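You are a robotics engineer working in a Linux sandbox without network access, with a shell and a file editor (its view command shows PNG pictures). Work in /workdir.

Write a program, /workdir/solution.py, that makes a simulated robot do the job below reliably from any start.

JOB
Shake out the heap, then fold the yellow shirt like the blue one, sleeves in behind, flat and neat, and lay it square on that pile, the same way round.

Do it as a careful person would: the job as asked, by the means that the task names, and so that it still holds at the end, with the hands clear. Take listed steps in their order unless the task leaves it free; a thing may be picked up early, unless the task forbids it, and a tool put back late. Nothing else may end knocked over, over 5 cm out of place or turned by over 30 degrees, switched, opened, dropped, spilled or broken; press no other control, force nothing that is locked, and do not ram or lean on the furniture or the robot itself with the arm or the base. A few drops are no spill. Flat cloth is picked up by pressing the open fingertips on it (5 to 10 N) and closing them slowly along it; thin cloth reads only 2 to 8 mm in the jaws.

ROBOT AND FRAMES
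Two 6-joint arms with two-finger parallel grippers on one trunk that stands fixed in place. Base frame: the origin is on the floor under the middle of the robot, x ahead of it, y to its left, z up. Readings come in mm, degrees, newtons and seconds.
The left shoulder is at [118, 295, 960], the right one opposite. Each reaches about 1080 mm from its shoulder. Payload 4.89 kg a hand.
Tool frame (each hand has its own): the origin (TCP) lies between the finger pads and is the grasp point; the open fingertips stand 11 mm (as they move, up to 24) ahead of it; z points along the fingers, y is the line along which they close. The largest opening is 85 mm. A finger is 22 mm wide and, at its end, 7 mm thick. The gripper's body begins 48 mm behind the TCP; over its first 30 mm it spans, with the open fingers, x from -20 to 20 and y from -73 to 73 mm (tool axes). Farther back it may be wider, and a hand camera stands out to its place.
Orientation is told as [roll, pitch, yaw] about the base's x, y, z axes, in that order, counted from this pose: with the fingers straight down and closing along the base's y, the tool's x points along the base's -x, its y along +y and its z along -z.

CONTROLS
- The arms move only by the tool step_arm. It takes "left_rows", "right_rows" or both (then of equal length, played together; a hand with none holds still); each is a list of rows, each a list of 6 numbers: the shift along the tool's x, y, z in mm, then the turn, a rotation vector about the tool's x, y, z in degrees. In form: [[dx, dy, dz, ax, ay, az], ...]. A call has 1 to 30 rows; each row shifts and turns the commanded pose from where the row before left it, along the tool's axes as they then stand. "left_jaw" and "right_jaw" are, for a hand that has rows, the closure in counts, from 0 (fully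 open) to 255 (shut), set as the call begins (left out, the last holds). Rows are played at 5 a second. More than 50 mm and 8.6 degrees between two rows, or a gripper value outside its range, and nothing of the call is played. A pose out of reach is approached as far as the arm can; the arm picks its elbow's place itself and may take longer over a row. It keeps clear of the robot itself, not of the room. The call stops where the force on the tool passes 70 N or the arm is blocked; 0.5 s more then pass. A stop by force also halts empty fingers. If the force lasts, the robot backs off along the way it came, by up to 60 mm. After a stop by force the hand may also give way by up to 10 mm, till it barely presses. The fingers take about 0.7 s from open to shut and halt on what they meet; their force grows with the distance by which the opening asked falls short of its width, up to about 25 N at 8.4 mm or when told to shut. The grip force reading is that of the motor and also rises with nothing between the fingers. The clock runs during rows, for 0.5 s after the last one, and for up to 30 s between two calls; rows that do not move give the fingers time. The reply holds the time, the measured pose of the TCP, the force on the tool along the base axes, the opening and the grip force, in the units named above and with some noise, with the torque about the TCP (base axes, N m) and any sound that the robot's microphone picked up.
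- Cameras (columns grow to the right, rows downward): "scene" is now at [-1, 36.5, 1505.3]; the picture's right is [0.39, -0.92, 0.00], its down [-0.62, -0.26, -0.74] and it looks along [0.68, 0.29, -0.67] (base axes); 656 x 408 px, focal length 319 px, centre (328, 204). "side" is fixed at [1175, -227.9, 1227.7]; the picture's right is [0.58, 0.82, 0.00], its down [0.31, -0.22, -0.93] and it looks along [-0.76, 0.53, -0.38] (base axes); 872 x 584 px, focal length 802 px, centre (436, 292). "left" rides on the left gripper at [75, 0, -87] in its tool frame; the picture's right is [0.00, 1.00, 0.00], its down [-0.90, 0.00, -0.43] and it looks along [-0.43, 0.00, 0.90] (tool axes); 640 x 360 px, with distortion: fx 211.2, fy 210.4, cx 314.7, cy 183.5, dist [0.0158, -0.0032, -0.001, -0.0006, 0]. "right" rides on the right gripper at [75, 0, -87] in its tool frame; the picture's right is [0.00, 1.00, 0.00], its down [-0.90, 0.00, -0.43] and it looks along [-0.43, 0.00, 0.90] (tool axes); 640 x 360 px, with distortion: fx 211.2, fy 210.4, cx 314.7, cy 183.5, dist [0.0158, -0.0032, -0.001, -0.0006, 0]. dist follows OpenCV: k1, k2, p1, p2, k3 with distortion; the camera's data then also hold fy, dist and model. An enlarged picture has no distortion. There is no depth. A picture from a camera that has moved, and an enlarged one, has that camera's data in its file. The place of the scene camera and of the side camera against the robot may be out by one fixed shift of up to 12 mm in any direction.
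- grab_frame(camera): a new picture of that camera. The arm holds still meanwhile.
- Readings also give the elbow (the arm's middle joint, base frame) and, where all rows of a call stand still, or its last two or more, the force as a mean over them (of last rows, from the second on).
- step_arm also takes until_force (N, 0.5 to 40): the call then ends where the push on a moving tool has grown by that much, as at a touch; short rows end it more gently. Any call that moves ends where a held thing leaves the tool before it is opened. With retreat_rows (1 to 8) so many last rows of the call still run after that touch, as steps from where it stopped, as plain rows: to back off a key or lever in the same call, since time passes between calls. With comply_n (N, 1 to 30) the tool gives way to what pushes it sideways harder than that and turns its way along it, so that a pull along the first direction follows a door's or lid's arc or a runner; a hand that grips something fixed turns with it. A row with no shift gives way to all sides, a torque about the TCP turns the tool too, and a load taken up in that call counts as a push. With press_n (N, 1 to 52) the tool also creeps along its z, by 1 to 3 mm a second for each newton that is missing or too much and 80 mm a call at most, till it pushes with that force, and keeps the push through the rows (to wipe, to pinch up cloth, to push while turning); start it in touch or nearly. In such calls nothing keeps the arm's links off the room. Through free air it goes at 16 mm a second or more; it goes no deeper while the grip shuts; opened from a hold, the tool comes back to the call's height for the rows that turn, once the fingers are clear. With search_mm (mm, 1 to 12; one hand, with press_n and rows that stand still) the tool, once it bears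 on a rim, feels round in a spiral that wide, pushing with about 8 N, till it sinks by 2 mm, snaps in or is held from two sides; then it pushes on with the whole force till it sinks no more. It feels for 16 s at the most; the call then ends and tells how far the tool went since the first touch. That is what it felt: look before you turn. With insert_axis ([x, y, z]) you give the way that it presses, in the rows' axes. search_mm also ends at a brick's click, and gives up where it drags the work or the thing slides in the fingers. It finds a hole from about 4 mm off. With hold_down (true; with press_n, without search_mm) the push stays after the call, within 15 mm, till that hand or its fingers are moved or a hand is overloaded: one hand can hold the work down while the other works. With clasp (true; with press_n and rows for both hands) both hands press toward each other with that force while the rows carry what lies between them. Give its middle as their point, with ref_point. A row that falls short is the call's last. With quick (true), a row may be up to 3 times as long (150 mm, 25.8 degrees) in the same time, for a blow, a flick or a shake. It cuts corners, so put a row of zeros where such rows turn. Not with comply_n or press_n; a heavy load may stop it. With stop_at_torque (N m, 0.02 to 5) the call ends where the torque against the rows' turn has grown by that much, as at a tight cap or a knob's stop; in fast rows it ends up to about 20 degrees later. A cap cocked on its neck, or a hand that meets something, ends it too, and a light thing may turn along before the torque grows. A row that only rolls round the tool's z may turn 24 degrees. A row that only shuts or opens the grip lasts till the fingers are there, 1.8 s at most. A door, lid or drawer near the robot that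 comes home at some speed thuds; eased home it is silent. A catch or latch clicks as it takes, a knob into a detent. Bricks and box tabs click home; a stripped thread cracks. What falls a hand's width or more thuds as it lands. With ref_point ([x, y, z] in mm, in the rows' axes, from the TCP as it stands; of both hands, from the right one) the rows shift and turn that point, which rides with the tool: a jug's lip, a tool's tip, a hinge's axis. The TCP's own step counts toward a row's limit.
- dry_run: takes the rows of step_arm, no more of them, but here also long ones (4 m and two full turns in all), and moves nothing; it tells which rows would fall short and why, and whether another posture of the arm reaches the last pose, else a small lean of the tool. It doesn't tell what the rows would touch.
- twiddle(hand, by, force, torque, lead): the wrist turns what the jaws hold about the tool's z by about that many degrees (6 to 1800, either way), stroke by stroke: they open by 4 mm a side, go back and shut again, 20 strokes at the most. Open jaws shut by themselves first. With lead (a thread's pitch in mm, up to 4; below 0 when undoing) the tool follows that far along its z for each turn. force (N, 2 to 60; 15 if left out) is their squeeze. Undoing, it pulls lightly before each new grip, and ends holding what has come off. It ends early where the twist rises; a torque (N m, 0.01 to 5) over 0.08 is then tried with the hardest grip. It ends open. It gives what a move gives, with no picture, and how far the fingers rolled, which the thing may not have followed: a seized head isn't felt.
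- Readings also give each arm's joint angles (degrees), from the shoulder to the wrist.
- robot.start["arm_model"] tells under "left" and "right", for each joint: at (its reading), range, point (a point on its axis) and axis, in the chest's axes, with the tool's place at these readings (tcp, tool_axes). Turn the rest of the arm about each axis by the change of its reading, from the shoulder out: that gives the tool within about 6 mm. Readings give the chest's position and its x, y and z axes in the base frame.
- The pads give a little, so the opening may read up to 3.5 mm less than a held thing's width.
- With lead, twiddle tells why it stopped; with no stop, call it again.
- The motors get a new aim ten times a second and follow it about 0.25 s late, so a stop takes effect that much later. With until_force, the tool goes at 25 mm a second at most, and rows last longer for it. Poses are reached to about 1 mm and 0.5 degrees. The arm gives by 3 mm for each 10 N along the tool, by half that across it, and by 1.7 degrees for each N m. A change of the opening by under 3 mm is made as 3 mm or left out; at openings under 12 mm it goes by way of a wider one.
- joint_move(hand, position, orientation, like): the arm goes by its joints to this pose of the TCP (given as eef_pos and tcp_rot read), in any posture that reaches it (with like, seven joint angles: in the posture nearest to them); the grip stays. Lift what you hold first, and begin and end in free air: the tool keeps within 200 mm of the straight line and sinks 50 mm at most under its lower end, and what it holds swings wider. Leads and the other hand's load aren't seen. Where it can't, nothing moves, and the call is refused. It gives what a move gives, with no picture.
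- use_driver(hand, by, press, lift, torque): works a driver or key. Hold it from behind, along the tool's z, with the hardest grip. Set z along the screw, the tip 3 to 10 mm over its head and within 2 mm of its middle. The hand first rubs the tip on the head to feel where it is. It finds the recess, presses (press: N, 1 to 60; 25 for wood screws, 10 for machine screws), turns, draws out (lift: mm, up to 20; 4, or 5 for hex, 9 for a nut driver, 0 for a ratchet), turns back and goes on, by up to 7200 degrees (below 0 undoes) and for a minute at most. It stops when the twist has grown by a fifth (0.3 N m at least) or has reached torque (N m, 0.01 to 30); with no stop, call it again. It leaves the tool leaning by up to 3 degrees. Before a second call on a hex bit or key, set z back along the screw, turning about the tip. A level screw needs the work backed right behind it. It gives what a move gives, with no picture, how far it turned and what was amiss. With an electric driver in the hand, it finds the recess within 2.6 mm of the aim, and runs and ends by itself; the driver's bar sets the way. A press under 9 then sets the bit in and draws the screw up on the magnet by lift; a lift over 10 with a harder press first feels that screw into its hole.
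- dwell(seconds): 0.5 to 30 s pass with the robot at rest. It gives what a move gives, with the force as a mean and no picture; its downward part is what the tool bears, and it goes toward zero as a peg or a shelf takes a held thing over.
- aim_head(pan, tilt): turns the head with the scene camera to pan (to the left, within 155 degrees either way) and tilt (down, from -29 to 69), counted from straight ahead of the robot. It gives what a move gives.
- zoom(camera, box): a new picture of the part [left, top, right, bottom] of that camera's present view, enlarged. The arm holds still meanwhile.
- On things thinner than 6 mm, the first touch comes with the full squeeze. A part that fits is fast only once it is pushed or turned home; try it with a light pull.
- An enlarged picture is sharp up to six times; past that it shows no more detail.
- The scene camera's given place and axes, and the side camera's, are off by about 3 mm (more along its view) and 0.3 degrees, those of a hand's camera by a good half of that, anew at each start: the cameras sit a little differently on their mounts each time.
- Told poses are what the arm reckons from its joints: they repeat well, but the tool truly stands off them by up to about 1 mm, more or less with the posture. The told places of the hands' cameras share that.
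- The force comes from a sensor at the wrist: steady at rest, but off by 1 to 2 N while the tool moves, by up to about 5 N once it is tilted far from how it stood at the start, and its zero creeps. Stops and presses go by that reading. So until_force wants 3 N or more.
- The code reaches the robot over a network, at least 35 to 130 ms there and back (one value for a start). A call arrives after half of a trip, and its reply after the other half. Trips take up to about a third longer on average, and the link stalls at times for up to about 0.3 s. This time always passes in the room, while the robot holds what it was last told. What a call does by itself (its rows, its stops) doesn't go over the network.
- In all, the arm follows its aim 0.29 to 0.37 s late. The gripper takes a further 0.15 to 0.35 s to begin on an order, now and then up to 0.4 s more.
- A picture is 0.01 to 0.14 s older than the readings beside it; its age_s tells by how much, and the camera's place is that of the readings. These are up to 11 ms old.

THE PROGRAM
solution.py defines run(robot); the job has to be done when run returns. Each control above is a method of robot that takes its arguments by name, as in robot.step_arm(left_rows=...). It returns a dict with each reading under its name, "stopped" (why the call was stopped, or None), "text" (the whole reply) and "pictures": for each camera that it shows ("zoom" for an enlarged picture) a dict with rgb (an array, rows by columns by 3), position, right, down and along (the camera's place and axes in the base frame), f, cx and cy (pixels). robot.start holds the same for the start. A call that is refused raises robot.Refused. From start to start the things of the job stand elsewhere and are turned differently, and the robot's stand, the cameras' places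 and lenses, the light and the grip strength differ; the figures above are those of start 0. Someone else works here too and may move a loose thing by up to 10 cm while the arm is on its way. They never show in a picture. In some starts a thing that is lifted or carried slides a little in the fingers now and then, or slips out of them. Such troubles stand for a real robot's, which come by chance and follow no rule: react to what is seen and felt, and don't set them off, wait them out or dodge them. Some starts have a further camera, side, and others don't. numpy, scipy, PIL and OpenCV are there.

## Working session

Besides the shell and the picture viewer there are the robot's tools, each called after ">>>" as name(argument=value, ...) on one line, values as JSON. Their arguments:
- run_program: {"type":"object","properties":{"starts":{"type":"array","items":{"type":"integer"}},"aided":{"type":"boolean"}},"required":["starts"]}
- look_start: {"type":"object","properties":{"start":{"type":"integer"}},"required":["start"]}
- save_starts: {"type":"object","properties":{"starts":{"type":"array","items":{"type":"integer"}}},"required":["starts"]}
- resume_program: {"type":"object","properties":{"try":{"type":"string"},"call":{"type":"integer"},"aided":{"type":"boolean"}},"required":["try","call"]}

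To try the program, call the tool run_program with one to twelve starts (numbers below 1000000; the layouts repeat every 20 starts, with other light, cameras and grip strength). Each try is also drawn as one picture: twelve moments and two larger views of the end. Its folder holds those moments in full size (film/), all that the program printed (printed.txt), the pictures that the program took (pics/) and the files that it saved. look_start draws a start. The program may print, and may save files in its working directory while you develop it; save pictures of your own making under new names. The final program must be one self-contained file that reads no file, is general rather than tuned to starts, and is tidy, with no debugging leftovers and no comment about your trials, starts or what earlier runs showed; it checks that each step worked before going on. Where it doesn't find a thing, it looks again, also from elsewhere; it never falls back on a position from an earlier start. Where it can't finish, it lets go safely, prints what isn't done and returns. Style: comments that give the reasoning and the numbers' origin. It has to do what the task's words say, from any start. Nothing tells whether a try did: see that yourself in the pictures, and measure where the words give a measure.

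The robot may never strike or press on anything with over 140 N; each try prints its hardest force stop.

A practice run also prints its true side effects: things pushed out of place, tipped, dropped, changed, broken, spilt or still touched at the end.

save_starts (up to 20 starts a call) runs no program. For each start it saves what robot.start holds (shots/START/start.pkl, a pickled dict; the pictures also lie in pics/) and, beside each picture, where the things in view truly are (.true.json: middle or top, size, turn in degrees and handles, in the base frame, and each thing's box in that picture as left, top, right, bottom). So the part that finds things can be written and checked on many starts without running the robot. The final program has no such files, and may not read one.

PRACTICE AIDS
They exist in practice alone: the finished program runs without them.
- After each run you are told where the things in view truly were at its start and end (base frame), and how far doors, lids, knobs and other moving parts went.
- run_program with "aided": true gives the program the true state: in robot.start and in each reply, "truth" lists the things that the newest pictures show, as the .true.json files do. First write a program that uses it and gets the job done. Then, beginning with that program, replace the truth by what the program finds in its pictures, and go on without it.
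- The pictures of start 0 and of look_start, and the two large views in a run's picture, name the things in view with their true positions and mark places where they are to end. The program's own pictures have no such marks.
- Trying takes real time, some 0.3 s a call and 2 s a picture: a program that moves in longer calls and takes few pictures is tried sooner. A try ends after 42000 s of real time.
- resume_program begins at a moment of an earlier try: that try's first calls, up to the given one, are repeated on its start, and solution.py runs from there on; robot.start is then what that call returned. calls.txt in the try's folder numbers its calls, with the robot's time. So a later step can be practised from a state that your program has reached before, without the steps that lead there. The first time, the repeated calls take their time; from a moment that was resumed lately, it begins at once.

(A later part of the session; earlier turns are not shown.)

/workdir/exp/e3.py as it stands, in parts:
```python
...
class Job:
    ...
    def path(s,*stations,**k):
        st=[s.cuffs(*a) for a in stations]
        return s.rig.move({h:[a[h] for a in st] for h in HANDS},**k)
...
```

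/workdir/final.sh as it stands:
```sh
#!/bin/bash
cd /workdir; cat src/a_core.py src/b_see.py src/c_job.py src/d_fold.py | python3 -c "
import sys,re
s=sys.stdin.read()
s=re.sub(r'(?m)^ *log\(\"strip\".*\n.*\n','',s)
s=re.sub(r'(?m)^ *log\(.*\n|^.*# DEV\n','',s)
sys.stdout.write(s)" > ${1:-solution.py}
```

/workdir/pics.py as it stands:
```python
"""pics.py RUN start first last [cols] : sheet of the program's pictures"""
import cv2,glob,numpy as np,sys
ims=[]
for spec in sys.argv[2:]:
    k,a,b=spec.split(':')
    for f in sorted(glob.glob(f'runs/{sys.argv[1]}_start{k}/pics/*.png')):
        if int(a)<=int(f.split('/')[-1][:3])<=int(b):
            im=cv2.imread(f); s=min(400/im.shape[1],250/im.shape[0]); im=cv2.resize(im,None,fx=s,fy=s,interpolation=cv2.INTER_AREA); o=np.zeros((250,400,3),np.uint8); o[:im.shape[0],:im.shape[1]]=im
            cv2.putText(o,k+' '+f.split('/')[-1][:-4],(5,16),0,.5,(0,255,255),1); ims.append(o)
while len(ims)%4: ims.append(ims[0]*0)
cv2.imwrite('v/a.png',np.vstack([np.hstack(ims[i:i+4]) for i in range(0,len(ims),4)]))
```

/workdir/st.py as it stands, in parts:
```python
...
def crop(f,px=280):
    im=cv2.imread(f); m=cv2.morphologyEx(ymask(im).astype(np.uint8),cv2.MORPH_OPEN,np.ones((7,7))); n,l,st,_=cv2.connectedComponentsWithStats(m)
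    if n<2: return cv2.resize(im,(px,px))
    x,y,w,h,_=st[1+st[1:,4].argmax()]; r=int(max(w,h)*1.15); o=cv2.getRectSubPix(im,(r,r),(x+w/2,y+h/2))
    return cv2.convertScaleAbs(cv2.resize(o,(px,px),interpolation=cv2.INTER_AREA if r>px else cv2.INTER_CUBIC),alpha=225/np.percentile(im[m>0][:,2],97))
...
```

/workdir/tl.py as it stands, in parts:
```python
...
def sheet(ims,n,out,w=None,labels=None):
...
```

```bash
cd /workdir; ./final.sh; cat runs/026_start1009/log.txt | cut -c1-240; python3 pics.py 026 1009:0:300
```

```text
VAR {}
#1  grab  {'camera': 'scene'} t=None real=3 
#2 glance_at_pile>view_of_pile zoom  {'camera': 'scene'} t=None real=6 
head [823.0, -86.8, 781.0] 12.93 176.59 180.1
#3 lay_on_pile>follow_pile>glance_at_pile>view_of_pile zoom  {'camera': 'scene'} t=None real=9 
glance [[-0.2, 0.1, 0.0], -0.12, 0.29]
#4 lay_on_pile>carry step 10 {} t=223.9 real=76 | l [694, -13, 969] [0, 15, 103] F[0.7, -1.1, -0.4] w7.1 | r [733, -179, 970] [0, -15, 103] F[-0.3, 0.3, -0.9] w7.1 
#5 lay_on_pile>carry step 9 {} t=227.3 real=151 | l [843, 27, 821] [34, 28, 121] F[0.1, -1.8, -0.8] w7.1 | r [874, -147, 827] [0, -15, 103] F[-1.5, 0.3, 1.1] w7.1 
#6 lay_on_pile>view_of_pile zoom  {'camera': 'scene'} t=None real=154 
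misplaced 26.05 9.97 7.53 125.0
#7 lay_on_pile>carry step 11 {} t=230.5 real=221 | l [676, 8, 969] [0, 15, 95] F[0.2, -0.1, -1.2] w7.1 | r [693, -160, 969] [0, -15, 96] F[-0.3, -0.4, -0.3] w7.1 
#8 lay_on_pile>carry step 10 {} t=233.3 real=277 | l [829, 30, 820] [35, 28, 113] F[0.3, -1.9, -0.1] w7.1 | r [843, -147, 826] [16, -14, 92] F[-0.5, -0.6, 1.0] w7.1 
#9 lay_on_pile>view_of_pile zoom  {'camera': 'scene'} t=None real=281 
misplaced -2.98 -10.57 1.31 125.0
#10 lay_on_pile>carry step 11 {} t=236.5 real=345 | l [683, 2, 969] [0, 15, 94] F[-0.4, -1.2, -0.7] w7.1 | r [697, -168, 970] [0, -15, 94] F[-0.6, 0.1, -0.6] w7.1 
#11 lay_on_pile>carry step 13 {} t=240.0 real=414 | l [833, 12, 826] [16, 15, 98] F[-0.2, -1.3, 0.6] w7.1 | r [846, -157, 826] [16, -14, 90] F[-0.6, -0.5, 0.5] w7.1 
#12 lay_on_pile>view_of_pile zoom  {'camera': 'scene'} t=None real=417 
misplaced 1.5 -0.5 -0.6 125.0
#13 lay_on_pile>grip step 2 {'left_jaw': 147, 'right_jaw': 147} t=241.9 real=449 | l [833, 12, 825] [16, 15, 98] F[0.6, -0.9, 0.1] w36.3 | r [846, -157, 826] [16, -14, 90] F[0.0, -1.6, 0.0] w36.3 
#14 lay_on_pile step 5 {} t=243.6 real=476 | l [905, 23, 882] [0, 27, 94] F[-0.1, -1.2, -1.2] w36.3 | r [918, -152, 884] [0, -15, 94] F[-0.9, -0.5, 0.0] w36.3 
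#15 view_of_pile zoom  {'camera': 'scene'} t=None real=478 
#16 pat_flat>go step 2 {'quick': True, 'left_jaw': 165, 'right_jaw': 165} t=245.1 real=485 | l [741, -14, 864] [0, 12, 103] F[-0.4, -0.6, -0.2] w30.4 | r [767, -124, 863] [0, -12, 103] F[-0.7, -0.9, 0.3] w30.4 
#17 pat_flat step 3 {} t=246.4 real=506 | l [742, -14, 820] [0, 12, 103] F[-0.9, -0.7, 6.8] w30.4 | r [768, -124, 819] [0, -12, 103] F[0.0, 0.6, 4.5] w30.4 
#18 pat_flat step 6 {} t=248.3 real=546 | l [751, -50, 819] [0, 12, 103] F[0.4, -0.8, 5.9] w30.4 | r [776, -159, 818] [0, -12, 103] F[-0.6, -1.0, 2.2] w30.4 
#19 pat_flat step 6 {} t=250.3 real=582 | l [780, -42, 819] [0, 12, 103] F[-1.3, -0.2, 5.4] w30.4 | r [805, -152, 817] [0, -12, 103] F[-1.5, -0.2, 1.7] w30.4 
#20 pat_flat step 6 {} t=252.2 real=618 | l [771, -7, 818] [0, 12, 103] F[-0.3, -0.4, 4.4] w30.4 | r [797, -118, 818] [0, -12, 103] F[-1.6, -0.1, 4.1] w30.4 
#21 pat_flat step 2 {} t=253.3 real=643 | l [771, -7, 862] [0, 12, 103] F[-0.4, -0.2, -0.6] w30.4 | r [797, -117, 863] [0, -12, 103] F[-0.2, -0.4, 0.0] w30.4 
#22 inspect>look_down>go step 7 {'quick': True, 'right_jaw': 0} t=256.3 real=647 | l [541, 721, 1102] [0, 0, 0] F[-0.2, 0.1, 0.3] w30.4 | r [807, -77, 1051] [0, -5, 20] F[-0.9, 0.6, -0.3] w85.3 
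#23 inspect>look_down grab  {'camera': 'right'} t=None real=648 
#24 inspect>go step 3 {'quick': True} t=258.6 real=650 | l [541, 720, 1103] [0, 0, 0] F[-0.6, -0.7, 0.7] w30.4 | r [543, -230, 1106] [0, 0, 30] F[-0.7, 0.4, 1.2] w85.3 
#25 inspect zoom  {'camera': 'scene'} t=None real=650 
final [[-92.2, 78.6], [-96.1, 90.7]] [[-94.9, 88.9], [-107.5, 94.0]] 184.0 183.0 0 1013 [-47.41, 6.98]
Traceback (most recent call last):
  File "solution.py", line 1731, in run
    try: _run(_Spy(robot))
         ~~~~^^^^^^^^^^^^^
  File "solution.py", line 1689, in run
    job.inspect()
    ~~~~~~~~~~~^^
  File "solution.py", line 1626, in inspect
    raise Setback(fault)
<run_path>.Setback: the shirt is creased
```

View /workdir/v/a.png

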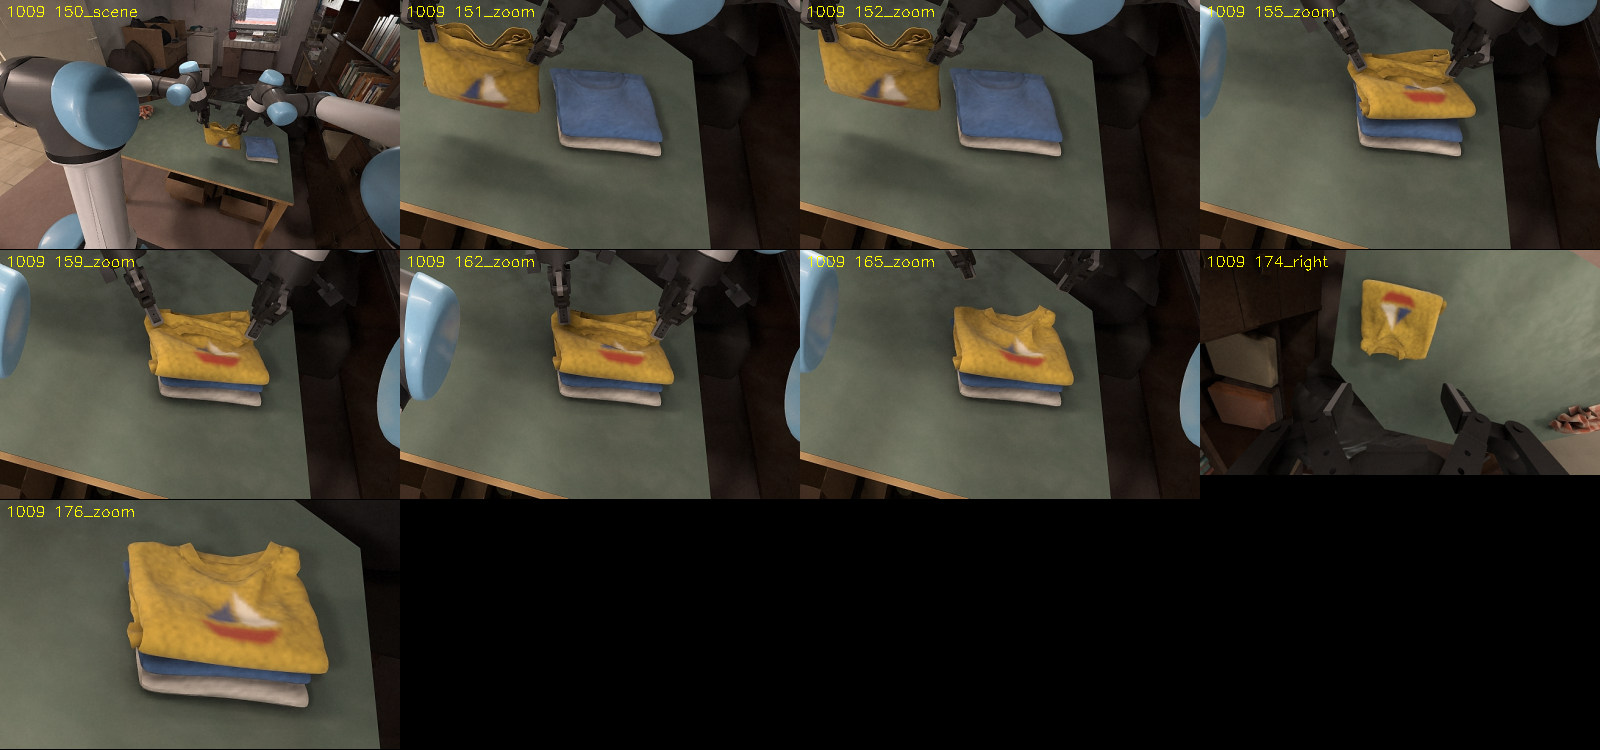

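```bash
cd /workdir; export OMP_NUM_THREADS=1; cat > /tmp/h.py <<'EOF'
import sys; sys.path.insert(0,'/workdir')
from col import *
d='runs/026_start1009/pics/'; ims=[]
for f in ('155_zoom','159_zoom','162_zoom','165_zoom'):
    a=top(d+f+'.png',300,400,785,12.9,(823,-86.8)); r=int(90*400/300); cv2.rectangle(a,(200-r,200-r),(200+r,200+r),(255,255,255),1); ims.append(a)
a=top(d+'174_right.png',300,400,790,13,(813,-74)); r=int(92*400/300); cv2.rectangle(a,(200-r,200-r),(200+r,200+r),(255,255,255),1); ims.append(a)
ims.append(crop(d+'176_zoom.png',400)); ims.append(crop(d+'151_zoom.png',400))
ims.append(crop('runs/023_start1009/pics/'+sorted(f for f in os.listdir('runs/023_start1009/pics') if f.endswith('left.png'))[-2],400))
sheet(ims,4,'v/a.png')
EOF
python3 /tmp/h.py
```

```text
(no output)
```

View /workdir/v/a.png

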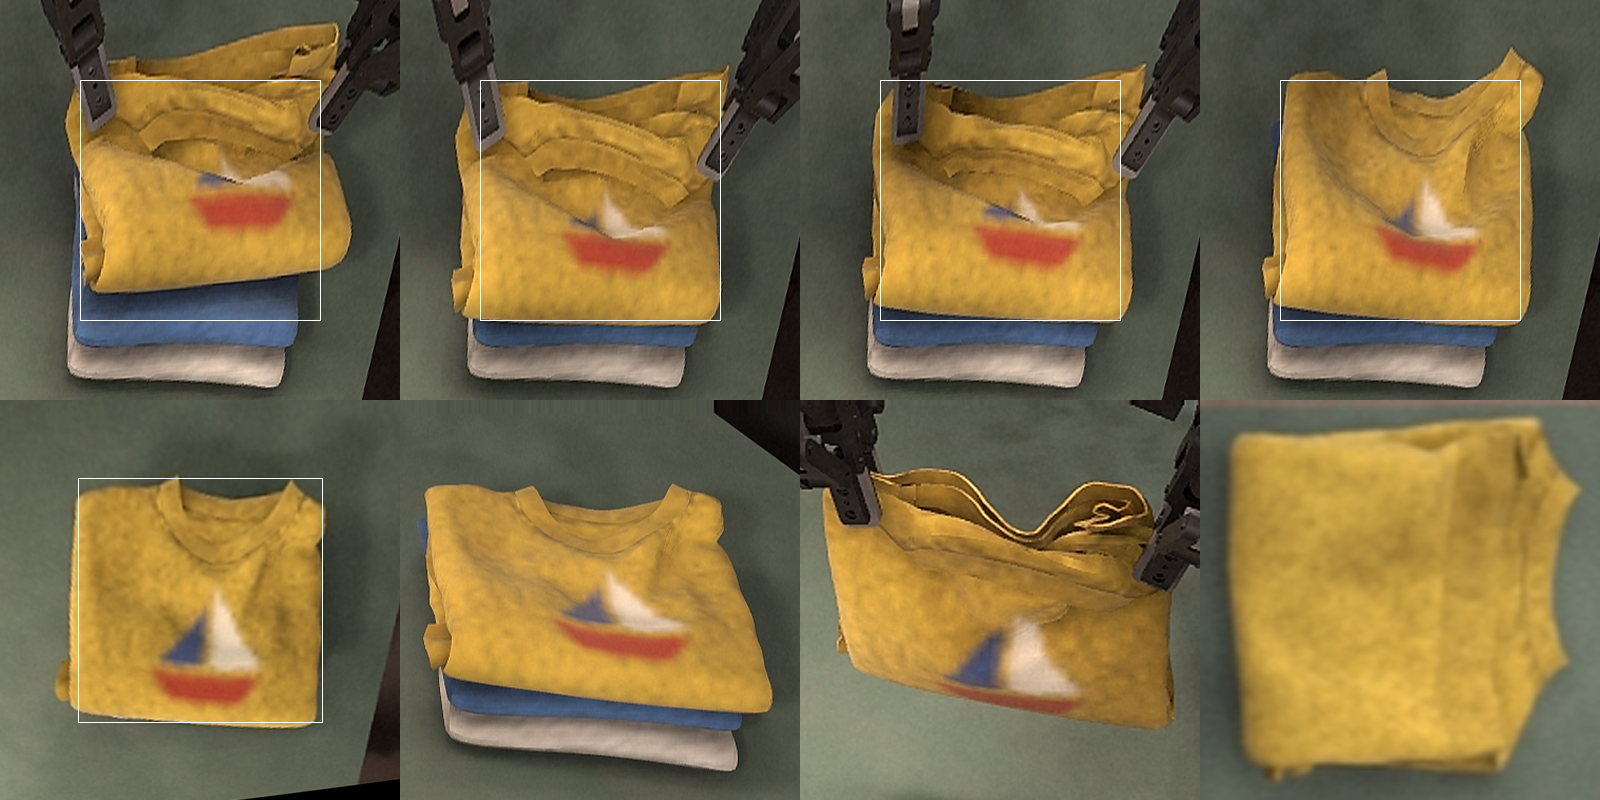

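```bash
cd /workdir; ls; wc -l src/*.py solution.py; cat final.sh mk.sh
```

```text
cloth.py
col.py
ed.py
ends.py
exp
fin.py
final.sh
flats.py
free.py
jit.py
judge.py
last.py
meas.py
mk.sh
mock.py
pics
pics.py
pouch.py
reach.py
runs
shots
sim.py
simfin.py
simtest.py
solution.py
src
st.py
stack.py
start0
stg.py
t3.py
t_tips.py
tl.py
tru.py
v
   359 src/a_core.py
   362 src/b_see.py
   410 src/c_job.py
   544 src/d_fold.py
    44 src/dev.py
     8 src/vars.py
  1655 solution.py
  3382 total
#!/bin/bash
cd /workdir; cat src/a_core.py src/b_see.py src/c_job.py src/d_fold.py | python3 -c "
import sys,re
s=sys.stdin.read()
s=re.sub(r'(?m)^ *log\(\"strip\".*\n.*\n','',s)
s=re.sub(r'(?m)^ *log\(.*\n|^.*# DEV\n','',s)
sys.stdout.write(s)" > ${1:-solution.py}
#!/bin/bash
# usage: mk.sh LIMIT_SECONDS files...
L=$1; shift
( cat "$@" /workdir/src/dev.py; echo "T0=$(date +%s); LIMIT=$L"; python3 -c "
import pickle,glob
print('_IDS=',{int(d.split('/')[-2]):list(pickle.load(open(d,'rb'))['left_eef_pos'][:2]) for d in glob.glob('/workdir/shots/*/start.pkl')})" ) > /workdir/solution.py
```

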